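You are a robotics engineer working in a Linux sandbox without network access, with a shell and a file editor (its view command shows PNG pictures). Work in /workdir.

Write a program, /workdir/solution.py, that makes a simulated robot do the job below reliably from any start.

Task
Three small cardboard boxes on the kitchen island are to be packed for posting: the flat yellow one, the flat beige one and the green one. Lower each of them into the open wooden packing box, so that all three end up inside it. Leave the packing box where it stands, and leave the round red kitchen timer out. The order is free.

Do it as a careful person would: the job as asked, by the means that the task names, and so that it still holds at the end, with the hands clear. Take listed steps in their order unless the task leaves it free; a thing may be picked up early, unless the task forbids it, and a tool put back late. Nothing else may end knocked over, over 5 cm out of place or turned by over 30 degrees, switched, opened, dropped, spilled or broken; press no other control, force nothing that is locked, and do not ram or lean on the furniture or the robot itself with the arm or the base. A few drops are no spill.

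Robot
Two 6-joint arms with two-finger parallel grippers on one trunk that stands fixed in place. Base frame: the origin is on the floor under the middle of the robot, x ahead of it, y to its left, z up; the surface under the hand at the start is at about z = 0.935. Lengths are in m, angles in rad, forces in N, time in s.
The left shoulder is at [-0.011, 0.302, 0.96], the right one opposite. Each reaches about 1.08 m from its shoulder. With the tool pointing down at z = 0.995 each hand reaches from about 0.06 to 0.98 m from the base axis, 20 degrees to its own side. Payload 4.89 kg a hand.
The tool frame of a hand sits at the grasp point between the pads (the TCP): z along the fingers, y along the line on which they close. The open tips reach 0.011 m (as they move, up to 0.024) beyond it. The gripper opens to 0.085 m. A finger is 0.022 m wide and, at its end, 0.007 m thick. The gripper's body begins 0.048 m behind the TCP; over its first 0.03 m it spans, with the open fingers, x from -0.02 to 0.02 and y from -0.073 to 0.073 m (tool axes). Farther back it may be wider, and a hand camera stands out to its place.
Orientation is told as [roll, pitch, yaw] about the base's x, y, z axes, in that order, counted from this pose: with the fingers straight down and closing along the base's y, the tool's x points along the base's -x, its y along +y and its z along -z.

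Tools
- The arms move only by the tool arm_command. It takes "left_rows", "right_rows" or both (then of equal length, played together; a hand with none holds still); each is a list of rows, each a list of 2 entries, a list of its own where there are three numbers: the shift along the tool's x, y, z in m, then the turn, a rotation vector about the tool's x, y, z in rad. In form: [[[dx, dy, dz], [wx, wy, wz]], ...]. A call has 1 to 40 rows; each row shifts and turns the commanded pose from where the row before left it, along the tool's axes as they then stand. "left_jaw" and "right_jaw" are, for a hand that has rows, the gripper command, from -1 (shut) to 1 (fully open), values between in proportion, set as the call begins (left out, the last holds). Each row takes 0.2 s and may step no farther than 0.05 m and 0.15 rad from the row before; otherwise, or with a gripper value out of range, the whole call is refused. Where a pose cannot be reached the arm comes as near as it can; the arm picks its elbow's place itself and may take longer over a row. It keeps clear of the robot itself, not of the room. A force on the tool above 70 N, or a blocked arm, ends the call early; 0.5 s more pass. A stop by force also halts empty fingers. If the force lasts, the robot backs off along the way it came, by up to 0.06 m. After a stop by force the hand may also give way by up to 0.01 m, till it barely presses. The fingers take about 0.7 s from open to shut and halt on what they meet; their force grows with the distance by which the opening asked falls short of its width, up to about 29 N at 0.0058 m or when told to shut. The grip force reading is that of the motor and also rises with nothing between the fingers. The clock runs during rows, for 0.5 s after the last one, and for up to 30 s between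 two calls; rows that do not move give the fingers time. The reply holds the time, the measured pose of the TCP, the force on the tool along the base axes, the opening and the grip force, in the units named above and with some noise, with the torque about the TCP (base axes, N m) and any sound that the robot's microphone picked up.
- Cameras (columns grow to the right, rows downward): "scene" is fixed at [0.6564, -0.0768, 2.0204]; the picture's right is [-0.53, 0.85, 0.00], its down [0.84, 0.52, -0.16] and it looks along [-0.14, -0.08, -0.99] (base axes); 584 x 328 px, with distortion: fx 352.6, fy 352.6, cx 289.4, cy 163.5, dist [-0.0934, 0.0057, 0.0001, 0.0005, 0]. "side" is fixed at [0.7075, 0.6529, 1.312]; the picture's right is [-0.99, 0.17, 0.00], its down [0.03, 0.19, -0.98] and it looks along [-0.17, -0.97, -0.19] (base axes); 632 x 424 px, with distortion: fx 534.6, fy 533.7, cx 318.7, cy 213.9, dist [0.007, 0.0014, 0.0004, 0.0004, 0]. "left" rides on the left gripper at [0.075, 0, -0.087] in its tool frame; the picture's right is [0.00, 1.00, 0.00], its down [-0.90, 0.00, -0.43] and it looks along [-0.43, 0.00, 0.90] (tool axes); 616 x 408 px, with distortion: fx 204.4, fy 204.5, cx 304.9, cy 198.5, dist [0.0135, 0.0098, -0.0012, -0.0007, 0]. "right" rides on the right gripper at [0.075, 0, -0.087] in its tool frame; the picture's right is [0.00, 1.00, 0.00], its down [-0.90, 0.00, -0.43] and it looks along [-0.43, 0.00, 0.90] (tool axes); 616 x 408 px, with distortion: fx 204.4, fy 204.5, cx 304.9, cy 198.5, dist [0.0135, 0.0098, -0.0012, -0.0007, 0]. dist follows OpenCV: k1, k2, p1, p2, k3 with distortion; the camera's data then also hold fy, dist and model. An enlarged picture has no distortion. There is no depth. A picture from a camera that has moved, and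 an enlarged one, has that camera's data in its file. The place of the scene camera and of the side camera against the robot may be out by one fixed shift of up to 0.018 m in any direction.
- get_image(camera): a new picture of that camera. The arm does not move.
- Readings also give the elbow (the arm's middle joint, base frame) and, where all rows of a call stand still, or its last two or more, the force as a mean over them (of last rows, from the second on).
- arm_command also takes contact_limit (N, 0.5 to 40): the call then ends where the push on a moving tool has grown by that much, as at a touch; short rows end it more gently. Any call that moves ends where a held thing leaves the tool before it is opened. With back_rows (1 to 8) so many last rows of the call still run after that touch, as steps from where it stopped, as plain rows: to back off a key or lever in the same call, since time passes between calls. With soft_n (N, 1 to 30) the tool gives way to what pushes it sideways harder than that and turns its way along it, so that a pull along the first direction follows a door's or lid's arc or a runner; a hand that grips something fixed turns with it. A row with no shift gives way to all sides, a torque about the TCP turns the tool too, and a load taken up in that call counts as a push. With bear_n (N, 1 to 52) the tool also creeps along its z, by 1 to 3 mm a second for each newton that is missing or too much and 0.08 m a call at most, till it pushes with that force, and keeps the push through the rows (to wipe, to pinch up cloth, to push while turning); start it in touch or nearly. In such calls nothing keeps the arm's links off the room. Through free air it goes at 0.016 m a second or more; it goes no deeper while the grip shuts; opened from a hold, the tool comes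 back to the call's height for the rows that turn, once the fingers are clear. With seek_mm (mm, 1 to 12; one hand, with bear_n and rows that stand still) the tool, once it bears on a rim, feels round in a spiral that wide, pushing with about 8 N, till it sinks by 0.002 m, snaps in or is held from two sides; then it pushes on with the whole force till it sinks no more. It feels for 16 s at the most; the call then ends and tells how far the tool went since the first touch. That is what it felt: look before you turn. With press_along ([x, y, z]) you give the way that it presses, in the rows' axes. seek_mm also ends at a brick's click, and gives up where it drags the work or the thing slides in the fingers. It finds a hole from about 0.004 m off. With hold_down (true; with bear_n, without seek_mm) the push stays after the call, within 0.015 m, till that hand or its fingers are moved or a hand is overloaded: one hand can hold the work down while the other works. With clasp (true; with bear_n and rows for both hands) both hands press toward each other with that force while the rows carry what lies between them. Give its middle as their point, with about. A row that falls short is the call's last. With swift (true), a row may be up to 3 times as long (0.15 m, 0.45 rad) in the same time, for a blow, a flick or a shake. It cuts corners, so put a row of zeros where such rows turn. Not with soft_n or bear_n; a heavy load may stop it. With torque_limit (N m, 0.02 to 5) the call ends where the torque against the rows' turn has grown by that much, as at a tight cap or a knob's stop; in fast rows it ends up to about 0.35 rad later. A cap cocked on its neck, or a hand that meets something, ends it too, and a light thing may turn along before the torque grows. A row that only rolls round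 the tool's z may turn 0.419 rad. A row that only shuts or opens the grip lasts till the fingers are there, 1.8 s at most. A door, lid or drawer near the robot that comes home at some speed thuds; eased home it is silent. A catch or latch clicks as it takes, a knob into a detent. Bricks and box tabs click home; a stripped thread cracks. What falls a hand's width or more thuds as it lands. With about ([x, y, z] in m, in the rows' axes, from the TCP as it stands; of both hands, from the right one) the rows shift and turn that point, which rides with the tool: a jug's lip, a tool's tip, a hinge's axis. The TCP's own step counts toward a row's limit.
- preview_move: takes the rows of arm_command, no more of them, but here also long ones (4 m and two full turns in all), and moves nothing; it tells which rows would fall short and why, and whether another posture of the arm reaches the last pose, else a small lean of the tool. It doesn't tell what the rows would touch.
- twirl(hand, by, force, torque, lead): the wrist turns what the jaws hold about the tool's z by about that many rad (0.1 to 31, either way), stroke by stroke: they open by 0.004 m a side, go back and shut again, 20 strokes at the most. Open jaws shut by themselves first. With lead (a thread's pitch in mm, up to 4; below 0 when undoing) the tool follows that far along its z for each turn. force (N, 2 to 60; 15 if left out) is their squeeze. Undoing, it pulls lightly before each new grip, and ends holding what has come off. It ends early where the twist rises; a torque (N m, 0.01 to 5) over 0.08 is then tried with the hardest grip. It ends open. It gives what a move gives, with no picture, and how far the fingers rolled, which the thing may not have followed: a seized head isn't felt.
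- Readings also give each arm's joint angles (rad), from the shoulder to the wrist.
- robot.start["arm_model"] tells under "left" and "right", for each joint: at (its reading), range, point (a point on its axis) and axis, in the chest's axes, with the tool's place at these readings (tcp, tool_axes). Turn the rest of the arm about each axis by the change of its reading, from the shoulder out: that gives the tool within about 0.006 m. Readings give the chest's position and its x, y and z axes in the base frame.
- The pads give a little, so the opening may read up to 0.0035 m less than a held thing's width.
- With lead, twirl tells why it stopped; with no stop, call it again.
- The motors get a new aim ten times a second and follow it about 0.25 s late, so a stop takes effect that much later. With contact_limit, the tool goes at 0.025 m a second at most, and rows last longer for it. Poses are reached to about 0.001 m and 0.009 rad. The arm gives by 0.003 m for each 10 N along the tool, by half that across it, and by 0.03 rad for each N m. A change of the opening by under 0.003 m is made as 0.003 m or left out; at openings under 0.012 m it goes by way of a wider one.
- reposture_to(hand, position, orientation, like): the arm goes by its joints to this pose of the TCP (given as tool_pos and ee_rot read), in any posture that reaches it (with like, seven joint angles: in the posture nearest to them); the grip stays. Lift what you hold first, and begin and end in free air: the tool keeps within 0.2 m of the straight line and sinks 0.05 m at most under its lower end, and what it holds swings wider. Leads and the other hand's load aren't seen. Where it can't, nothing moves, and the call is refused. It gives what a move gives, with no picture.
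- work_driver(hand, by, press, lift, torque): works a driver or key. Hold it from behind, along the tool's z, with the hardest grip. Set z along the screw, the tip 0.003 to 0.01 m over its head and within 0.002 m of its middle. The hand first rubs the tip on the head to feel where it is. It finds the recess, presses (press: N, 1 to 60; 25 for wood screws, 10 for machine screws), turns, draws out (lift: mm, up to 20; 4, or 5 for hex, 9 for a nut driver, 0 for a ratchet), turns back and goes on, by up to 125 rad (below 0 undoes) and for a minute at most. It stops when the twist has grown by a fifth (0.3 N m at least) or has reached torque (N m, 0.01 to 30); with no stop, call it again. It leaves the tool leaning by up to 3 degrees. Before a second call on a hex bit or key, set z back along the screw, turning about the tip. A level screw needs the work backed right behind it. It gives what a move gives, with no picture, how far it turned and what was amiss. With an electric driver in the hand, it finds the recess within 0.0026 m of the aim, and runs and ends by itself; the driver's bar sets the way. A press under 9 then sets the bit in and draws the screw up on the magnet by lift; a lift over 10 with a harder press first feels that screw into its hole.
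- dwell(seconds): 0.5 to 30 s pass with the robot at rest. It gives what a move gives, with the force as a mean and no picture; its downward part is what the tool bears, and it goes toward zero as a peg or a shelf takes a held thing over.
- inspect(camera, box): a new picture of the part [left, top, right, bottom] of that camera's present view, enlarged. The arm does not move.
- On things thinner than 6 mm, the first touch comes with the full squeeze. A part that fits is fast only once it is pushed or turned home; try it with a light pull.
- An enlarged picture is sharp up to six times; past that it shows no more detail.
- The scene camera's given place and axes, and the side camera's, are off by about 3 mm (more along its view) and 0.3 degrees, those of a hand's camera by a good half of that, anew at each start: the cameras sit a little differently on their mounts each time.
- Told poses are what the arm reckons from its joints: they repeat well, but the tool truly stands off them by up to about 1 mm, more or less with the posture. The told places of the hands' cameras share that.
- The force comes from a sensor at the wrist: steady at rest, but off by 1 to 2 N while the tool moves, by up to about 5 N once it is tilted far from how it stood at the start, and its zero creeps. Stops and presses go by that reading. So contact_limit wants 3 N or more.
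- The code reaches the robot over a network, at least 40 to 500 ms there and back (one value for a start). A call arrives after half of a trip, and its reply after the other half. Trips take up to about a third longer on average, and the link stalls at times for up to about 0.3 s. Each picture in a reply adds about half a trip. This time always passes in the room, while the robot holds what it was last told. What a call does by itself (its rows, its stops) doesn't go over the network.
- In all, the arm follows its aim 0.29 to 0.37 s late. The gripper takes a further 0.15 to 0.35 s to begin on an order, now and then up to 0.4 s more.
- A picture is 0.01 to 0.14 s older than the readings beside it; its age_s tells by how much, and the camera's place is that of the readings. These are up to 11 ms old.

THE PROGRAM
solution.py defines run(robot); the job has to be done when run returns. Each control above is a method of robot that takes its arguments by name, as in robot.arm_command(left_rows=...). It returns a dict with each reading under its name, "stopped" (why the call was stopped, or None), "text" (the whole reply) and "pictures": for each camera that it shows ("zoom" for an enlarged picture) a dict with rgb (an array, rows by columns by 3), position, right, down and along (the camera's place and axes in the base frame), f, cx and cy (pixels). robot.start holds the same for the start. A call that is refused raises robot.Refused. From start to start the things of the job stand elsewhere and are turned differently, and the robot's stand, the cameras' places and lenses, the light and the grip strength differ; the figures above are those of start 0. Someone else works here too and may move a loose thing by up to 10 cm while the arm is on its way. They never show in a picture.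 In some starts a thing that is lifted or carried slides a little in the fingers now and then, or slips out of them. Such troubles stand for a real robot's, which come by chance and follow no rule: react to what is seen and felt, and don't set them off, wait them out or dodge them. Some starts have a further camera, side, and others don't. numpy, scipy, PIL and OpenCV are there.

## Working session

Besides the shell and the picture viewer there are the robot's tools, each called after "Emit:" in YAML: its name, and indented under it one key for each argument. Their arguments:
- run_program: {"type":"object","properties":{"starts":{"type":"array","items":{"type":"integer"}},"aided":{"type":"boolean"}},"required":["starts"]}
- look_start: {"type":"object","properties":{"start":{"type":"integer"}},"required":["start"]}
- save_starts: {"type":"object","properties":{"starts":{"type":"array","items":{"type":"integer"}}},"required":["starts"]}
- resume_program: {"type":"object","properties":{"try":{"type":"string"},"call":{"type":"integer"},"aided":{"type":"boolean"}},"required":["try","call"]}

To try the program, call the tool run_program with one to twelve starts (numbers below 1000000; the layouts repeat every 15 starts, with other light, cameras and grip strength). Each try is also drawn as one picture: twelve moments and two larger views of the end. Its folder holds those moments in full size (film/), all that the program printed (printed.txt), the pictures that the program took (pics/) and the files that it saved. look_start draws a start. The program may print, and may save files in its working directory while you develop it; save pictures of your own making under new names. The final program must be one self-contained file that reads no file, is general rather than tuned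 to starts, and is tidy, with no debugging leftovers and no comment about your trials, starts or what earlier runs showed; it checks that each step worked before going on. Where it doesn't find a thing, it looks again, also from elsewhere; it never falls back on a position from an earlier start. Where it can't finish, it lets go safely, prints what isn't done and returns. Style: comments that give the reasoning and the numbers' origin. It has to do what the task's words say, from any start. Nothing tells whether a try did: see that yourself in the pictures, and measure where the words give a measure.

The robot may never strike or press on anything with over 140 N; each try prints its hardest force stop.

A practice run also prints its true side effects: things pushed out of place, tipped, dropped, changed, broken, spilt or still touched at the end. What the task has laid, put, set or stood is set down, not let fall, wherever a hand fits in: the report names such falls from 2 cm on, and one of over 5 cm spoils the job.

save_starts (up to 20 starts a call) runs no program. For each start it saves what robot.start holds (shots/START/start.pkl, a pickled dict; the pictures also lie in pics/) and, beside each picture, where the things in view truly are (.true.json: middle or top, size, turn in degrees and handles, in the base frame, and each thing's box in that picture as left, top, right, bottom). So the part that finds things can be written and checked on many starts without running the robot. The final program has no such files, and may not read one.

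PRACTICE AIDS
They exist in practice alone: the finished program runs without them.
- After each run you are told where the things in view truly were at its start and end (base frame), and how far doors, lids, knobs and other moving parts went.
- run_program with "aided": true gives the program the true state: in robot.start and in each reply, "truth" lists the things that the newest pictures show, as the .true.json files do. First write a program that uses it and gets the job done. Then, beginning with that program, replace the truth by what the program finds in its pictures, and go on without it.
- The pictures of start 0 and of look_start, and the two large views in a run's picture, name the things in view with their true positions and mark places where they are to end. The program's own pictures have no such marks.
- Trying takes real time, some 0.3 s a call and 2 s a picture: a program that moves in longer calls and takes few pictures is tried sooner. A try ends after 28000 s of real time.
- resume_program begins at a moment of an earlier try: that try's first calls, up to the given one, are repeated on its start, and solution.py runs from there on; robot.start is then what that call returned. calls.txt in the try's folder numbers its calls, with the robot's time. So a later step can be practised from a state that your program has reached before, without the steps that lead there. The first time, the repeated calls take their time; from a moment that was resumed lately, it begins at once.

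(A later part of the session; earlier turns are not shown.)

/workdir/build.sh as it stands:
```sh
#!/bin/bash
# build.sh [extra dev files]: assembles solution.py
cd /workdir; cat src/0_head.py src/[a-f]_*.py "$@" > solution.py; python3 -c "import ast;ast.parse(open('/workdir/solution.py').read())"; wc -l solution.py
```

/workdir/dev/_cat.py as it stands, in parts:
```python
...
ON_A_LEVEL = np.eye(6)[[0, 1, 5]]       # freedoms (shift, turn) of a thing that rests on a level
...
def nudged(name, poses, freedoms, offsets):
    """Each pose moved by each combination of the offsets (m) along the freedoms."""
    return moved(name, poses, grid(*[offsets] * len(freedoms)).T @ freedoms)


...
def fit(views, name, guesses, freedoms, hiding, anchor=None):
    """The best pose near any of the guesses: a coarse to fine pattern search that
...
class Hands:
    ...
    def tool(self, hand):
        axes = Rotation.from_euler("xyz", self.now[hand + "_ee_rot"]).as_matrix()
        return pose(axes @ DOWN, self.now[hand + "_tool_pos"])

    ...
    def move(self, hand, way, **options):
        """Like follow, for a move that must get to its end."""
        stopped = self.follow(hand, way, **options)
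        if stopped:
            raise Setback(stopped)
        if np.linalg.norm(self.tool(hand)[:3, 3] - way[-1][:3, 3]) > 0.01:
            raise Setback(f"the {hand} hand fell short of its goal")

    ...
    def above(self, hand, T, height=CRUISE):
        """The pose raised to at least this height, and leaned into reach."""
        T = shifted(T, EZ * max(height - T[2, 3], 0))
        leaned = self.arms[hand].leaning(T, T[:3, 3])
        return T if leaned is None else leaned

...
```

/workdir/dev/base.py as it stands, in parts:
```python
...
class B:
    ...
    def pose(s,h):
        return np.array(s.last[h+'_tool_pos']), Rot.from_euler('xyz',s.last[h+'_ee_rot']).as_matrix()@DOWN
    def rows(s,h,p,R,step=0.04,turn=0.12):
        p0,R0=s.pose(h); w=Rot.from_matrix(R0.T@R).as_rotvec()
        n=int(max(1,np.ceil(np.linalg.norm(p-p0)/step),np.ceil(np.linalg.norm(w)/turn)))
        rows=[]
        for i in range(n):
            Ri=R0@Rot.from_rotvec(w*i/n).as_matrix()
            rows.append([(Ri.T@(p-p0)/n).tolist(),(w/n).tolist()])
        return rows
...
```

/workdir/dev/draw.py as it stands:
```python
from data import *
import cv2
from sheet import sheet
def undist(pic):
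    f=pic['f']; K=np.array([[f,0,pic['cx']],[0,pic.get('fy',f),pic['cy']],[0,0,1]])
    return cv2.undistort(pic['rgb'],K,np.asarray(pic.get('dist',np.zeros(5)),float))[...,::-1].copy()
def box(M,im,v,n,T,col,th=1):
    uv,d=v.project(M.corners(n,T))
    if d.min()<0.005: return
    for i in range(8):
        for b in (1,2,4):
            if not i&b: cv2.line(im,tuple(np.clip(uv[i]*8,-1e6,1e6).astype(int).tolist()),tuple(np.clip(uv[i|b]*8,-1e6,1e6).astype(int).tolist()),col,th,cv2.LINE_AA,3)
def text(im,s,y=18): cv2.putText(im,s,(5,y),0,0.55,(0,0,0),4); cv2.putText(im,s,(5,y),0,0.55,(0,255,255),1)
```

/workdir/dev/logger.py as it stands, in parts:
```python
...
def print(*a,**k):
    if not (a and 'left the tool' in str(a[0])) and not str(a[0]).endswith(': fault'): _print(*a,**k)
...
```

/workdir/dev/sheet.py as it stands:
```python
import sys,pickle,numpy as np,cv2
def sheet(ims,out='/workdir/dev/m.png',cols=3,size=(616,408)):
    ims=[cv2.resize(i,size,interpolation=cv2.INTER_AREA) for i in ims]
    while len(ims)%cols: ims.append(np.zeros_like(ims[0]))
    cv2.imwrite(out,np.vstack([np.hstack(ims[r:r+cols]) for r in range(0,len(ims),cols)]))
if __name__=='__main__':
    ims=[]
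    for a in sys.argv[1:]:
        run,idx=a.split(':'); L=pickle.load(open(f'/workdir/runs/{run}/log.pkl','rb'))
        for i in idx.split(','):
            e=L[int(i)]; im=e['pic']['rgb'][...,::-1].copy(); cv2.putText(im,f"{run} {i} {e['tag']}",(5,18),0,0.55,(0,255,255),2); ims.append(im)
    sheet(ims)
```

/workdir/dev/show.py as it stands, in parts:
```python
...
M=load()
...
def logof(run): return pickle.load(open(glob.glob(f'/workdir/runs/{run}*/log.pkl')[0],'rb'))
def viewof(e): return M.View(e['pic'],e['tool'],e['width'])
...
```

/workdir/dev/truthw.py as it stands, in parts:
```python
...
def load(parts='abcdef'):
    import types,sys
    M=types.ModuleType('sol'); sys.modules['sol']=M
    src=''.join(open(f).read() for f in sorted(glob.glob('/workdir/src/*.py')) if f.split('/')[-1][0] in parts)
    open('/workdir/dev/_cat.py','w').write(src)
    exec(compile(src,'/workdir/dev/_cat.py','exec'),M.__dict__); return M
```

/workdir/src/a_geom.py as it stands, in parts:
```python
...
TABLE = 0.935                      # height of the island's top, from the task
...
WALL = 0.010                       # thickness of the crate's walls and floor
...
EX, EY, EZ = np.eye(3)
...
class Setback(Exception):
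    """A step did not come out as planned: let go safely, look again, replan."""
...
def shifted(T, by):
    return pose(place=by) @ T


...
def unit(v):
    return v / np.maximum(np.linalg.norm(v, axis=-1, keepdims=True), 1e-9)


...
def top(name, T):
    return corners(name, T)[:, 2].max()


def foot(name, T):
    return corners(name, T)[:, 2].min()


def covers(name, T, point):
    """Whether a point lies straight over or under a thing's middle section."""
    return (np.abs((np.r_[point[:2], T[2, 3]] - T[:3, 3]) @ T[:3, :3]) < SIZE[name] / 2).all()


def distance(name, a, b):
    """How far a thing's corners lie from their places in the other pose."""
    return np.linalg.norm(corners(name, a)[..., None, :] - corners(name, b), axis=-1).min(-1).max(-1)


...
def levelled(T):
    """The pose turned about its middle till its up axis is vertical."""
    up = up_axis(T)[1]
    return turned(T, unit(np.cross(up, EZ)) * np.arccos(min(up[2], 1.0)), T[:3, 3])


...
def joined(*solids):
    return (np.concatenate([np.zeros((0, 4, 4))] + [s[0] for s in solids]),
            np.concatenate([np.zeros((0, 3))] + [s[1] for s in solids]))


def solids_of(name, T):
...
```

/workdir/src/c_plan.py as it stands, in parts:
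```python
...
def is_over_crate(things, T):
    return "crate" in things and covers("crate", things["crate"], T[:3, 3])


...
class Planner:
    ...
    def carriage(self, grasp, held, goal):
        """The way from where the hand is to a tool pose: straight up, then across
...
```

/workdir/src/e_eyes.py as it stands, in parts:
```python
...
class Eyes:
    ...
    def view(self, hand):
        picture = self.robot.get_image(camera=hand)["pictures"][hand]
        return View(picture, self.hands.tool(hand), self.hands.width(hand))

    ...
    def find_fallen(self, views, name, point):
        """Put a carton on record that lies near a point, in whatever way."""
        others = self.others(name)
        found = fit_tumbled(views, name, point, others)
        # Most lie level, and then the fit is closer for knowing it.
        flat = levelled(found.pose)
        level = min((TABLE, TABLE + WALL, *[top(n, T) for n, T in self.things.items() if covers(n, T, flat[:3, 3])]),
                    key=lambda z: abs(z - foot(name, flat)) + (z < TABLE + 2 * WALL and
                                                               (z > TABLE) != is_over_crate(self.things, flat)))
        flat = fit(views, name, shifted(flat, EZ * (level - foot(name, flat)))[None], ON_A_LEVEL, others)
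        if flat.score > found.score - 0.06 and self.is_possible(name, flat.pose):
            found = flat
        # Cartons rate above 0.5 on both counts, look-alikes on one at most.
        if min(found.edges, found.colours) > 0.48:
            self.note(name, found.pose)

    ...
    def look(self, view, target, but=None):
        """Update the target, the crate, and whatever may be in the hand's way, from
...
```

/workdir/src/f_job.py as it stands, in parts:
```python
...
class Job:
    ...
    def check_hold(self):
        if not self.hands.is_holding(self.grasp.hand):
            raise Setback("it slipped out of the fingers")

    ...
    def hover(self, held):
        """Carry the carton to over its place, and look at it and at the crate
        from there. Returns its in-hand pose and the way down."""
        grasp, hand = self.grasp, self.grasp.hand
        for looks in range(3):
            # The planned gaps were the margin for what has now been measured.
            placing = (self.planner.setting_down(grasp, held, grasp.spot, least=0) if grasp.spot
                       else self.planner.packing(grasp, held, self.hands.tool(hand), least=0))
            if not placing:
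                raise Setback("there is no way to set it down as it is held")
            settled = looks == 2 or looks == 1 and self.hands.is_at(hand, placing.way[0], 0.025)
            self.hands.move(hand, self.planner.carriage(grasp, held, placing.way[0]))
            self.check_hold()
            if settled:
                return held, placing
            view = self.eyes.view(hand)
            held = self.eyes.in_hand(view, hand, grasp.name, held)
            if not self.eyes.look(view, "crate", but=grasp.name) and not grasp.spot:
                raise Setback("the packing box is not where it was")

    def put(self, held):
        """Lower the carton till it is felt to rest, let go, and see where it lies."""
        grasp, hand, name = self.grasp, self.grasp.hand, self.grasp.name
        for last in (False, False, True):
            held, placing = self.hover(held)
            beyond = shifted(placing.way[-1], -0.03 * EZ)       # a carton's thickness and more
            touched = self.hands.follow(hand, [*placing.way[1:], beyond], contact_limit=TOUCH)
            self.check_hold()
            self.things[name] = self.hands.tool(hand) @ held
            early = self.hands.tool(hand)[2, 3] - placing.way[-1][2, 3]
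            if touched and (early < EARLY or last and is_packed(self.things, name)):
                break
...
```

Emit:
run_program:
  starts: [240,241,242,243,244,245,246,247]
  aided: true

```text
start 240: the program ran to its end; ended at 120 s after 50 calls; force stops 0; side effects: none; picture: runs/015_start240/film.png
truly, at the start (base frame, m): seed box middle [0.59, -0.257, 0.946], turned -122.0 degrees; comb box middle [0.876, -0.198, 0.985], turned 0.0 degrees; seed box middle [0.687, -0.435, 0.946], turned -72.0 degrees; stock cube box middle [0.52, -0.025, 0.971], turned -134.0 degrees
truly, at the end (base frame, m): seed box middle [0.875, -0.197, 0.956], turned 180.0 degrees; comb box middle [0.876, -0.198, 0.985], turned 0.0 degrees; seed box middle [0.873, -0.197, 0.978], turned 0.0 degrees; stock cube box middle [0.823, -0.198, 0.981], turned -90.0 degrees
truly, parts that move: dial turns from 0 (shut) to 355 (open) degrees: 0 at the start, 0 to 0 on the way, 0 at the end; island upper left drawer slides from 0 (shut) to 440 (open) mm: 0 at the start, 0 to 0 on the way, 0 at the end; island upper right drawer slides from 0 (shut) to 440 (open) mm: 0 at the start, 0 to 0 on the way, 0 at the end
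    in hand 4 yellow [0. 0. 5.] 5
All three boxes are inside the packing box.
t 120.2 pics 17 cpu 21

start 241: the program ran to its end; ended at 128 s after 51 calls; force stops 0; side effects: none; picture: runs/015_start241/film.png
truly, at the start (base frame, m): seed box middle [0.666, -0.064, 0.946], turned 154.0 degrees; comb box middle [0.549, 0.127, 0.985], turned -39.0 degrees; seed box middle [0.847, -0.252, 0.946], turned -35.0 degrees; stock cube box middle [0.498, 0.416, 0.971], turned -123.0 degrees
truly, at the end (base frame, m): seed box middle [0.548, 0.126, 0.956], turned 141.0 degrees; comb box middle [0.549, 0.127, 0.985], turned -39.0 degrees; seed box middle [0.548, 0.126, 0.978], turned -39.0 degrees; stock cube box middle [0.508, 0.156, 0.981], turned -128.0 degrees
truly, parts that move: dial turns from 0 (shut) to 355 (open) degrees: 0 at the start, 0 to 0 on the way, 0 at the end; island upper left drawer slides from 0 (shut) to 440 (open) mm: 0 at the start, 0 to 0 on the way, 0 at the end
All three boxes are inside the packing box.
t 127.4 pics 17 cpu 25

start 242: the program ran to its end; ended at 175 s after 70 calls; force stops 0; side effects: none; picture: runs/015_start242/film.png
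truly, at the start (base frame, m): seed box middle [0.405, -0.134, 0.946], turned 67.0 degrees; comb box middle [0.456, 0.001, 0.985], turned -171.0 degrees; seed box middle [0.6, -0.337, 0.946], turned -128.0 degrees; stock cube box middle [0.46, 0.394, 0.971], turned -140.0 degrees
truly, at the end (base frame, m): seed box middle [0.454, 0.0, 0.956], turned 10.0 degrees; comb box middle [0.456, 0.001, 0.985], turned -171.0 degrees; seed box middle [0.452, 0.001, 0.978], turned -171.0 degrees; stock cube box middle [0.505, 0.01, 0.981], turned -81.0 degrees; pastry board middle [0.625, -0.735, 0.949], turned -90.0 degrees
truly, parts that move: island upper left drawer slides from 0 (shut) to 440 (open) mm: 0 at the start, 0 to 0 on the way, 0 at the end; dial turns from 0 (shut) to 355 (open) degrees: 0 at the start, 0 to 0 on the way, 0 at the end; island upper right drawer slides from 0 (shut) to 440 (open) mm: 0 at the start, 0 to 0 on the way, 0 at the end
    SLIP t 110.3 crate frame 0.051 0.217 z 1.135
    found 16 green (0.057 0.278) z 0.971 up 2 tilt 0
All three boxes are inside the packing box.
t 174.4 pics 24 cpu 35

start 243: the program ran to its end; ended at 732 s after 265 calls; force stops 0; side effects: none; picture: runs/015_start243/film.png
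truly, at the start (base frame, m): seed box middle [0.659, -0.128, 0.946], turned 72.0 degrees; comb box middle [0.609, 0.064, 0.985], turned 88.0 degrees; seed box middle [0.983, -0.4, 0.946], turned 178.0 degrees; stock cube box middle [0.552, 0.264, 0.971], turned -66.0 degrees; dial middle [0.83, 0.152, 0.983], turned to 0.0 degrees (shut 0.0, open 355.0); kitchen timer middle [0.83, 0.152, 0.952], turned -90.0 degrees
truly, at the end (base frame, m): seed box middle [0.606, 0.068, 0.956], turned 88.0 degrees; comb box middle [0.609, 0.064, 0.985], turned 88.0 degrees; seed box middle [0.612, 0.072, 0.978], turned 88.0 degrees; stock cube box middle [0.606, 0.012, 0.981], turned -2.0 degrees
truly, parts that move: dial turns from 0 (shut) to 355 (open) degrees: 0 at the start, 0 to 0 on the way, 0 at the end; island upper left drawer slides from 0 (shut) to 440 (open) mm: 0 at the start, 0 to 0 on the way, 0 at the end
    in hand 3 yellow [-4.  0.  6.] 7
yellow box: the packing box is not where it was
    ERR 6 look crate crate 7 mm tilt 0
    found 7 yellow (-0.188 -0.054) z 0.946 up 2 tilt 0
    in hand 11 yellow [-4.  0.  5.] 7
yellow box: the packing box is not where it was
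    ERR 14 look crate crate 7 mm tilt 0
    found 15 yellow (-0.189 -0.054) z 0.946 up 2 tilt 0
    in hand 19 yellow [-4.  0.  6.] 8
yellow box: the packing box is not where it was
    found 23 yellow (-0.190 -0.055) z 0.946 up 2 tilt 0
    in hand 27 yellow [-3.  0.  8.] 8
yellow box: the packing box is not where it was
    found 31 yellow (-0.191 -0.054) z 0.946 up 2 tilt 0
    in hand 35 yellow [-4.  0.  6.] 8
yellow box: the packing box is not where it was
    ERR 38 look crate crate 7 mm tilt 0
    found 39 yellow (-0.193 -0.053) z 0.946 up 2 tilt 0
    in hand 43 yellow [-4.  0.  6.] 8
yellow box: the packing box is not where it was
    found 47 yellow (-0.195 -0.052) z 0.946 up 2 tilt 0
    in hand 51 yellow [-4.  0.  5.] 7
yellow box: the packing box is not where it was
    found 55 yellow (-0.195 -0.053) z 0.946 up 2 tilt 0
    in hand 59 yellow [-4.  0.  6.] 7
yellow box: the packing box is not where it was
    found 63 yellow (-0.197 -0.053) z 0.946 up 2 tilt 0
    in hand 67 yellow [-5.  0.  6.] 8
yellow box: the packing box is not where it was
    found 71 yellow (-0.198 -0.053) z 0.946 up 2 tilt 0
    in hand 75 yellow [-3.  0.  6.] 7
    plan beige staging
    in hand 80 beige [-6.  0.  5.] 8
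    in hand 85 beige [-3.  0.  7.] 7
All three boxes are inside the packing box.
t 731.4 pics 94 cpu 155

start 244: the program ran to its end; ended at 140 s after 51 calls; force stops 0; side effects: none; picture: runs/015_start244/film.png
truly, at the start (base frame, m): seed box middle [0.696, -0.175, 0.946], turned 35.0 degrees; comb box middle [0.721, 0.106, 0.985], turned 143.0 degrees; seed box middle [1.018, -0.343, 0.946], turned 117.0 degrees; stock cube box middle [0.854, 0.383, 0.971], turned 11.0 degrees
truly, at the end (base frame, m): seed box middle [0.72, 0.104, 0.956], turned 143.0 degrees; comb box middle [0.721, 0.106, 0.985], turned 143.0 degrees; seed box middle [0.722, 0.103, 0.978], turned 143.0 degrees; stock cube box middle [0.679, 0.137, 0.981], turned 53.0 degrees
truly, parts that move: island upper left drawer slides from 0 (shut) to 440 (open) mm: 0 at the start, 0 to 0 on the way, 0 at the end; dial turns from 0 (shut) to 355 (open) degrees: 0 at the start, 0 to 0 on the way, 0 at the end
All three boxes are inside the packing box.
t 139.9 pics 17 cpu 25

start 245: the program ran to its end; ended at 166 s after 68 calls; force stops 0; side effects: none; picture: runs/015_start245/film.png
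truly, at the start (base frame, m): seed box middle [0.426, -0.214, 0.946], turned -122.0 degrees; comb box middle [0.628, 0.097, 0.985], turned 61.0 degrees; seed box middle [0.738, -0.211, 0.946], turned 121.0 degrees; stock cube box middle [0.393, 0.393, 0.971], turned -35.0 degrees
truly, at the end (base frame, m): seed box middle [0.626, 0.098, 0.956], turned -119.0 degrees; comb box middle [0.628, 0.097, 0.985], turned 61.0 degrees; seed box middle [0.626, 0.098, 0.978], turned 61.0 degrees; stock cube box middle [0.652, 0.142, 0.981], turned -29.0 degrees
truly, parts that move: island upper left drawer slides from 0 (shut) to 440 (open) mm: 0 at the start, 0 to 0 on the way, 0 at the end; dial turns from 0 (shut) to 355 (open) degrees: 0 at the start, 0 to 0 on the way, 0 at the end
    SLIP t 104.6 crate frame 0.142 0.296 z 1.070
    found 15 green (0.153 0.325) z 0.971 up 2 tilt 0
All three boxes are inside the packing box.
t 165.7 pics 23 cpu 32

start 246: the program ran to its end; ended at 143 s after 50 calls; force stops 0; side effects: none; picture: runs/015_start246/film.png
truly, at the start (base frame, m): seed box middle [0.492, -0.316, 0.946], turned 112.0 degrees; comb box middle [0.912, -0.223, 0.985], turned -9.0 degrees; seed box middle [0.644, -0.354, 0.946], turned 99.0 degrees; stock cube box middle [0.522, -0.059, 0.971], turned 120.0 degrees
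truly, at the end (base frame, m): seed box middle [0.913, -0.224, 0.956], turned 171.0 degrees; comb box middle [0.912, -0.223, 0.985], turned -9.0 degrees; seed box middle [0.911, -0.221, 0.978], turned -9.0 degrees; stock cube box middle [0.861, -0.214, 0.981], turned 81.0 degrees
truly, parts that move: island upper left drawer slides from 0 (shut) to 440 (open) mm: 0 at the start, 0 to 0 on the way, 0 at the end; island upper right drawer slides from 0 (shut) to 440 (open) mm: 0 at the start, 0 to 0 on the way, 0 at the end; dial turns from 0 (shut) to 355 (open) degrees: 0 at the start, 0 to 0 on the way, 0 at the end
All three boxes are inside the packing box.
t 142.3 pics 17 cpu 26

start 247: the program ran to its end; ended at 239 s after 90 calls; force stops 0; side effects: none; picture: runs/015_start247/film.png
truly, at the start (base frame, m): seed box middle [0.626, -0.144, 0.946], turned -140.0 degrees; comb box middle [0.818, -0.154, 0.985], turned -15.0 degrees; seed box middle [0.992, -0.274, 0.946], turned -147.0 degrees; stock cube box middle [0.713, 0.341, 0.971], turned -63.0 degrees
truly, at the end (base frame, m): seed box middle [0.814, -0.151, 0.956], turned 165.0 degrees; comb box middle [0.818, -0.154, 0.985], turned -15.0 degrees; seed box middle [0.816, -0.154, 0.978], turned 165.0 degrees; stock cube box middle [0.765, -0.141, 0.981], turned -105.0 degrees
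truly, parts that move: dial turns from 0 (shut) to 355 (open) degrees: 0 at the start, 0 to 0 on the way, 0 at the end; island upper left drawer slides from 0 (shut) to 440 (open) mm: 0 at the start, 0 to 0 on the way, 0 at the end; island upper right drawer slides from 0 (shut) to 440 (open) mm: 0 at the start, 0 to 0 on the way, 0 at the end
beige box: the packing box is not where it was
    found 12 beige (-0.201 0.074) z 0.946 up 2 tilt 0
    plan beige staging
All three boxes are inside the packing box.
t 238.8 pics 30 cpu 42
```

```bash
cd /workdir && cat dev/show.py && python3 dev/show.py 015_start243:2,4,6 015_start247:9
```

```text
# show.py run idx,idx ... : draws the beliefs on logged pictures
import sys; sys.path.insert(0,'/workdir/dev')
from draw import *
M=load()
COL={'crate':(255,255,255),'yellow':(0,255,255),'beige':(255,0,255),'green':(0,0,255),'timer':(255,0,0)}
def logof(run): return pickle.load(open(glob.glob(f'/workdir/runs/{run}*/log.pkl')[0],'rb'))
def viewof(e): return M.View(e['pic'],e['tool'],e['width'])
if __name__=='__main__':
    ims=[]
    for a in sys.argv[1:]:
        run,idx=a.split(':'); L=logof(run)
        for i in idx.split(','):
            e=L[int(i)]; im=undist(e['pic']); v=viewof(e)
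            for n,T in e.get('belief',{}).items(): box(M,im,v,n,T,COL[n])
            text(im,f"{run} {i} {e['tag']}"); ims.append(im)
    sheet(ims,cols=min(3,len(ims)) if len(ims)!=4 else 2)
```

View /workdir/dev/m.png

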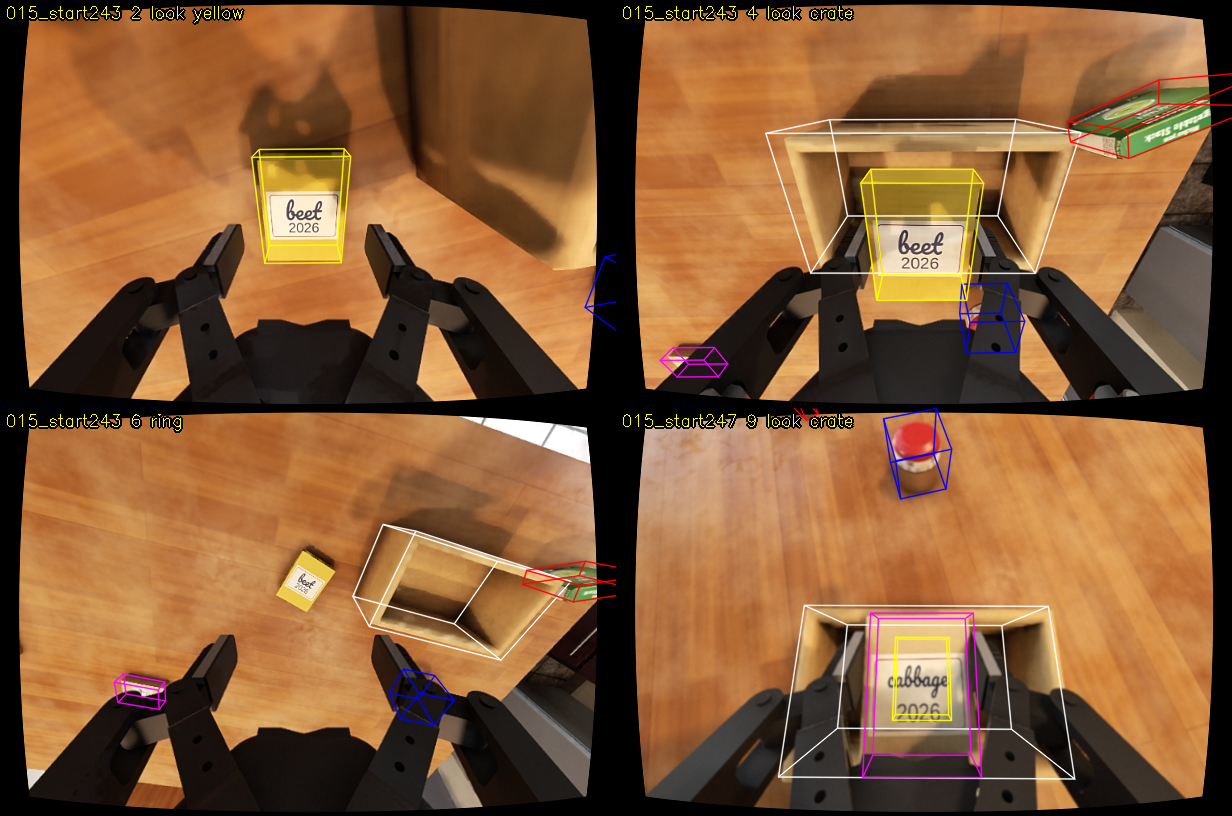

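```bash
cd /workdir && cat dev/draw.py dev/base.py | head -80; cat > dev/tconf.py <<'E'
import sys; sys.path.insert(0,'/workdir/dev')
from show import *
for a in sys.argv[1:]:
    run,idx=a.split(':'); L=logof(run)
    for i in idx.split(','):
        e=L[int(i)]; v=viewof(e); B=e['belief']
        others=M.joined(*[M.solids_of(n,T) for n,T in B.items() if n!='crate'])
        f=M.fit([v],'crate',M.nudged('crate',B['crate'],M.ON_A_LEVEL,np.linspace(-.01,.01,5)),M.ON_A_LEVEL,others)
        t=[t for t in e['truth'] or [] if t['name']=='comb box']
        print(a,i,'edges %.2f col %.2f sight %.2f'%(f.edges,f.colours,f.in_sight),f.pose[:2,3].round(4),B['crate'][:2,3].round(4),t and t[0]['centre'])
E
python3 dev/tconf.py 015_start243:1,2,4,5,6,7,12,76,77 015_start247:8,9
```

```text
from data import *
import cv2
from sheet import sheet
def undist(pic):
    f=pic['f']; K=np.array([[f,0,pic['cx']],[0,pic.get('fy',f),pic['cy']],[0,0,1]])
    return cv2.undistort(pic['rgb'],K,np.asarray(pic.get('dist',np.zeros(5)),float))[...,::-1].copy()
def box(M,im,v,n,T,col,th=1):
    uv,d=v.project(M.corners(n,T))
    if d.min()<0.005: return
    for i in range(8):
        for b in (1,2,4):
            if not i&b: cv2.line(im,tuple(np.clip(uv[i]*8,-1e6,1e6).astype(int).tolist()),tuple(np.clip(uv[i|b]*8,-1e6,1e6).astype(int).tolist()),col,th,cv2.LINE_AA,3)
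def text(im,s,y=18): cv2.putText(im,s,(5,y),0,0.55,(0,0,0),4); cv2.putText(im,s,(5,y),0,0.55,(0,255,255),1)
import numpy as np, cv2, pickle, time
from scipy.spatial.transform import Rotation as Rot
DOWN=np.diag([-1.,1.,-1.])
def rz(a): return Rot.from_rotvec([0,0,a]).as_matrix()
class B:
    def __init__(s,robot):
        s.r=robot; s.last=robot.start; s.log=[]
    def pose(s,h):
        return np.array(s.last[h+'_tool_pos']), Rot.from_euler('xyz',s.last[h+'_ee_rot']).as_matrix()@DOWN
    def rows(s,h,p,R,step=0.04,turn=0.12):
        p0,R0=s.pose(h); w=Rot.from_matrix(R0.T@R).as_rotvec()
        n=int(max(1,np.ceil(np.linalg.norm(p-p0)/step),np.ceil(np.linalg.norm(w)/turn)))
        rows=[]
        for i in range(n):
            Ri=R0@Rot.from_rotvec(w*i/n).as_matrix()
            rows.append([(Ri.T@(p-p0)/n).tolist(),(w/n).tolist()])
        return rows
    def move(s,h,p,R,step=0.04,**kw):
        t0=time.time()
        s.last=s.r.arm_command(**{h+'_rows':s.rows(h,np.array(p,float),R,step)},**kw)
        p1,R1=s.pose(h)
        print('move',h,np.round(p,4),'->',p1,'roterr',np.round(Rot.from_matrix(R1@R.T).as_rotvec(),4),s.last['stopped'],'t',s.last['t'],'F',s.last[h+'_force'],'w',s.last[h+'_width'],s.last[h+'_finger_force'],list(s.last.get('pictures',{})),round(time.time()-t0,1))
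        return s.last
    def jaw(s,h,w,n=5):
        s.last=s.r.arm_command(**{h+'_rows':[[[0,0,0],[0,0,0]]]*n,h+'_jaw':float(np.clip(w/0.085*2-1,-1,1))})
        print('jaw',w,'t',s.last['t'],'w',s.last[h+'_width'],s.last[h+'_finger_force'],s.last[h+'_force'],s.last['stopped'])
        return s.last
015_start243:1,2,4,5,6,7,12,76,77 1 edges 0.42 col 0.94 sight 0.47 [0.6075 0.0585] [0.6075 0.0585] [0.609, 0.064, 0.985]
015_start243:1,2,4,5,6,7,12,76,77 2 edges 0.35 col 0.51 sight 0.20 [0.629  0.0555] [0.6075 0.0585] [0.609, 0.064, 0.985]
015_start243:1,2,4,5,6,7,12,76,77 4 edges 0.43 col 0.67 sight 0.78 [0.6095 0.0675] [0.6075 0.0585] [0.609, 0.064, 0.985]
015_start243:1,2,4,5,6,7,12,76,77 5 edges 0.57 col 0.95 sight 0.49 [0.6095 0.0625] [0.611 0.059] [0.609, 0.064, 0.985]
015_start243:1,2,4,5,6,7,12,76,77 6 edges 0.44 col 0.97 sight 1.00 [0.61   0.0575] [0.611 0.059] [0.609, 0.064, 0.985]
015_start243:1,2,4,5,6,7,12,76,77 7 edges 0.45 col 0.95 sight 0.71 [0.611 0.059] [0.611 0.059] [0.609, 0.064, 0.985]
015_start243:1,2,4,5,6,7,12,76,77 12 edges 0.43 col 0.69 sight 0.76 [0.6095 0.0675] [0.6075 0.0585] [0.609, 0.064, 0.985]
015_start243:1,2,4,5,6,7,12,76,77 76 edges 0.43 col 0.73 sight 0.76 [0.609  0.0675] [0.609  0.0675] [0.609, 0.064, 0.985]
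015_start243:1,2,4,5,6,7,12,76,77 77 edges 0.38 col 0.95 sight 0.89 [0.6095 0.0635] [0.6095 0.0635] [0.609, 0.064, 0.985]
015_start247:8,9 8 edges 0.14 col 0.00 sight 0.02 [ 0.805 -0.159] [ 0.8145 -0.1515] [0.818, -0.154, 0.985]
015_start247:8,9 9 edges 0.43 col 0.94 sight 0.45 [ 0.8145 -0.153 ] [ 0.8145 -0.1515] [0.818, -0.154, 0.985]
```

```bash
cd /workdir && cat > dev/tmoved.py <<'E'
import sys; sys.path.insert(0,'/workdir/dev')
from show import *
n=0
for f in sorted(glob.glob('/workdir/runs/*/log.pkl')):
    try: L=pickle.load(open(f,'rb'))
    except Exception as e: continue
    if not isinstance(L,list) or not L or not isinstance(L[0],dict) or not L[0].get('truth'): continue
    n+=1
    first=L[0]['truth']; 
    # crate and timer never should move; cartons before first being held
    held=set()
    for i,e in enumerate(L):
        if e.get('tag','').startswith('held'): held.add(e['tag'].split()[1])
        for t in e.get('truth') or []:
            c=[np.linalg.norm(np.array(t['centre'])-u['centre']) for u in first if u['name']==t['name'] and 'centre' in u and 'centre' in t]
            if not c: continue
            if t['name'] in('comb box','kitchen timer') and min(c)>0.004 or not held and min(c)>0.004 or t['name']=='stock cube box' and 'green' not in held and min(c)>0.004:
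                print(f[14:30],i,e['tag'],t['name'],round(min(c),3)); break
print(n)
E
python3 dev/tmoved.py | tail -30
```

```text
004_start7/log.p 15 survey seed box 0.226
004_start7/log.p 16 look yellow seed box 0.226
004_start7/log.p 17 look yellow seed box 0.226
004_start7/log.p 18 survey seed box 0.261
004_start7/log.p 19 look yellow seed box 0.261
004_start7/log.p 20 look yellow seed box 0.261
004_start7/log.p 21 survey seed box 0.275
004_start7/log.p 22 look yellow seed box 0.275
004_start7/log.p 23 look yellow seed box 0.275
004_start7/log.p 24 survey seed box 0.322
004_start7/log.p 25 look yellow seed box 0.322
004_start7/log.p 26 look yellow seed box 0.322
004_start7/log.p 27 survey seed box 1.13
004_start7/log.p 28 survey seed box 1.13
004_start7/log.p 29 survey seed box 1.13
013_start220/log 13 look green stock cube box 0.056
013_start220/log 14 survey stock cube box 0.056
013_start220/log 15 look green stock cube box 0.056
013_start220/log 16 look green stock cube box 0.056
013_start220/log 17 look green stock cube box 0.057
013_start220/log 18 survey stock cube box 0.057
013_start220/log 19 look green stock cube box 0.057
013_start220/log 20 look green stock cube box 0.057
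015_start245/log 13 ring stock cube box 0.024
015_start245/log 14 ring stock cube box 0.024
015_start245/log 15 ring stock cube box 0.024
015_start245/log 16 survey stock cube box 0.024
015_start245/log 17 look green stock cube box 0.024
015_start245/log 18 look green stock cube box 0.024
60
```

```bash
cd /workdir && cat > dev/tconf2.py <<'E'
import sys; sys.path.insert(0,'/workdir/dev')
from show import *
rng=np.random.default_rng(0); rows=[]
for f in sorted(glob.glob('/workdir/runs/01[2-5]*/log.pkl')):
    L=pickle.load(open(f,'rb')); k=0
    for i,e in enumerate(L):
        if e.get('tag')!='look crate' or not e.get('carried') or not e.get('truth'): continue
        t=[t for t in e['truth'] if t['name']=='comb box']
        if not t: continue
        k+=1
        if k>4: break
        v=viewof(e); B=e['belief']; T=M.pose(B['crate'][:3,:3],t[0]['centre'])
        if np.linalg.norm((e['tool']-T)[:2,3])>0.09: continue
        others=M.joined(*[M.solids_of(n,X) for n,X in B.items() if n!='crate'])
        g=lambda T: M.fit([v],'crate',M.nudged('crate',T,M.ON_A_LEVEL,np.linspace(-.01,.01,5)),M.ON_A_LEVEL,others)
        a=g(B['crate']); ang=rng.uniform(0,7); d=rng.uniform(.03,.1); b=g(M.shifted(T,d*np.array([np.cos(ang),np.sin(ang),0])))
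        rows.append((f[14:26],i,e['carried'],a.edges,a.colours,a.in_sight,M.distance('crate',a.pose,T),b.edges,b.colours,b.in_sight,M.distance('crate',b.pose,T)))
pickle.dump(rows,open('/tmp/conf.pkl','wb'))
A=np.array([r[3:] for r in rows]); np.set_printoptions(precision=3,suppress=True,linewidth=150)
print(len(A)); print(np.percentile(A,(0,2,5,25,50,75,95,98,100),axis=0))
for r in sorted(rows,key=lambda r:r[4])[:6]+sorted(rows,key=lambda r:r[5])[:6]+sorted(rows,key=lambda r:-r[6])[:6]: print(r[:3],np.array(r[3:7]))
print('wrong')
for r in sorted([r for r in rows if r[10]>0.01],key=lambda r:-r[8])[:20]: print(r[:3],np.array(r[7:]))
E
time python3 dev/tconf2.py
```

```text
79
[[0.316 0.65  0.45  0.    0.135 0.056 0.325 0.01 ]
 [0.323 0.679 0.676 0.001 0.154 0.082 0.423 0.012]
 [0.371 0.761 0.683 0.001 0.181 0.115 0.537 0.015]
 [0.415 0.874 0.762 0.001 0.223 0.239 0.608 0.033]
 [0.463 0.935 0.781 0.002 0.26  0.447 0.7   0.062]
 [0.504 0.958 0.85  0.003 0.313 0.569 0.765 0.087]
 [0.537 0.975 0.881 0.004 0.362 0.717 0.835 0.104]
 [0.543 0.975 0.89  0.005 0.386 0.786 0.875 0.113]
 [0.544 0.976 0.925 0.006 0.398 0.838 0.881 0.117]]
('015_start243', 20, 'yellow') [0.417 0.65  0.762 0.005]
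('015_start243', 4, 'yellow') [0.43  0.668 0.775 0.004]
('015_start243', 12, 'yellow') [0.434 0.688 0.756 0.005]
('015_start243', 28, 'yellow') [0.433 0.692 0.781 0.004]
('012_start200', 9, 'beige') [0.515 0.769 0.781 0.003]
('012_start102', 14, 'green') [0.471 0.779 0.887 0.006]
('015_start247', 9, 'beige') [0.433 0.943 0.45  0.004]
('014_start234', 10, 'beige') [0.518 0.964 0.675 0.001]
('013_start214', 26, 'green') [0.543 0.945 0.678 0.006]
('014_start228', 21, 'green') [0.51  0.964 0.678 0.002]
('013_start212', 14, 'beige') [0.495 0.933 0.683 0.001]
('014_start236', 10, 'beige') [0.319 0.886 0.713 0.003]
('013_start214', 26, 'green') [0.543 0.945 0.678 0.006]
('012_start102', 14, 'green') [0.471 0.779 0.887 0.006]
('015_start243', 20, 'yellow') [0.417 0.65  0.762 0.005]
('015_start243', 12, 'yellow') [0.434 0.688 0.756 0.005]
('015_start243', 28, 'yellow') [0.433 0.692 0.781 0.004]
('015_start247', 4, 'yellow') [0.413 0.929 0.781 0.004]
wrong
('012_start208', 13, 'beige') [0.309 0.838 0.794 0.014]
('012_start207', 4, 'yellow') [0.232 0.8   0.769 0.036]
('015_start240', 14, 'green') [0.287 0.776 0.819 0.02 ]
('012_start207', 14, 'green') [0.275 0.763 0.875 0.082]
('012_start206', 19, 'green') [0.33  0.712 0.812 0.026]
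('012_start205', 14, 'green') [0.364 0.694 0.875 0.013]
('012_start206', 9, 'beige') [0.294 0.677 0.569 0.092]
('015_start241', 14, 'green') [0.379 0.66  0.831 0.025]
('015_start246', 14, 'green') [0.398 0.654 0.806 0.032]
('015_start245', 9, 'beige') [0.341 0.653 0.644 0.018]
('012_start205', 4, 'yellow') [0.26  0.611 0.744 0.061]
('014_start236', 12, 'beige') [0.234 0.601 0.619 0.081]
('015_start244', 14, 'green') [0.266 0.595 0.581 0.054]
('012_start203', 14, 'green') [0.253 0.591 0.588 0.05 ]
('015_start244', 4, 'yellow') [0.252 0.581 0.756 0.052]
('015_start242', 21, 'green') [0.361 0.579 0.744 0.022]
('015_start241', 9, 'beige') [0.313 0.573 0.569 0.028]
('012_start107', 9, 'beige') [0.34  0.572 0.619 0.022]
('015_start245', 20, 'green') [0.314 0.571 0.55  0.117]
('012_start107', 4, 'yellow') [0.395 0.571 0.792 0.011]
real	0m21.412s
user	0m20.853s
sys	0m0.562s
```

```bash
cd /workdir && python3 - <<'E'
import re
p='src/f_job.py'; s=open(p).read()
s=s.replace('''            if not self.eyes.look(view, "crate", but=grasp.name) and not grasp.spot:
                raise Setback("the packing box is not where it was")
''','''            if not self.eyes.look(view, "crate", but=grasp.name) and not grasp.spot:
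                self.step_back(held)

    def step_back(self, held):
        """Look at the crate with the hand drawn back by a carton's length, where
        it neither hides nor shades so much of it."""
        grasp, hand, here = self.grasp, self.grasp.hand, self.hands.tool(self.grasp.hand)
        back = self.hands.above(hand, shifted(here, -0.085 * unit(here[:3, 0] * (1, 1, 0))), here[2, 3] + 0.01)
        self.hands.move(hand, self.planner.carriage(grasp, held, back))
        self.check_hold()
        self.things[grasp.name] = self.hands.tool(hand) @ held
        if not self.eyes.look(self.eyes.view(hand), "crate", but=grasp.name):
            raise Setback("the packing box is not where it was")
''')
open(p,'w').write(s)
p='src/e_eyes.py'; s=open(p).read()
old=s[s.index('        # Most lie level, and then the fit is closer'):s.index('        if flat.score > found.score')]
new='''        # Most lie level, and then the fit is closer for knowing it.
        flat = levelled(found.pose)
        levels = [TABLE + WALL * is_over_crate(self.things, flat)]
        levels += [top(n, T) for n, T in self.things.items() if covers(n, T, flat[:3, 3])]
        rise = min((level - foot(name, flat) for level in levels), key=abs)
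        flat = fit(views, name, shifted(flat, rise * EZ)[None], ON_A_LEVEL, others)
'''
s=s.replace(old,new)
open(p,'w').write(s)
E
cat dev/tdrag.py; ./build.sh dev/logger.py
```

```text
from tfall import *
from tplan import hands_for
for i,(run,c,es) in enumerate(CASES):
    if sys.argv[1:] and str(i) not in sys.argv[1:]: continue
    name=es[0]['lost']; b=dict(es[0]['belief']); H=hands_for(int(run)%15); E=M.Eyes(None,H,b); P=M.Planner(H,b)
    E.overview=M.View(logof('014_start'+run)[0]['pic'])
    cache=f'/tmp/fall{i}.pkl'
    try: b[name]=pickle.load(open(cache,'rb'))
    except FileNotFoundError:
        E.find_fallen([viewof(e) for e in es],name,es[0]['point'])
        if name not in b: print(i,'NOT FOUND'); continue
        pickle.dump(b[name],open(cache,'wb'))
    T=b[name]; t0=time.time(); bare=E.bare_spots(); p=(np.linalg.inv(b['crate'])@T)[:3,3]
    g=P.direct(name); kind='direct'
    if not g: g=P.staging(name,bare); kind='staging'
    if not g: g=P.drag(name,bare); kind='drag'
    print(i,name,'(%.3f %.3f) z %.3f'%(p[0],p[1],T[2,3]),'tilt %.0f'%np.degrees(np.arccos(min(1,M.up_axis(T)[1][2]))),kind if g else 'NONE',g and g.pull is not None and g.pull.round(3),'%.1fs'%(time.time()-t0))
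1559 solution.py
```

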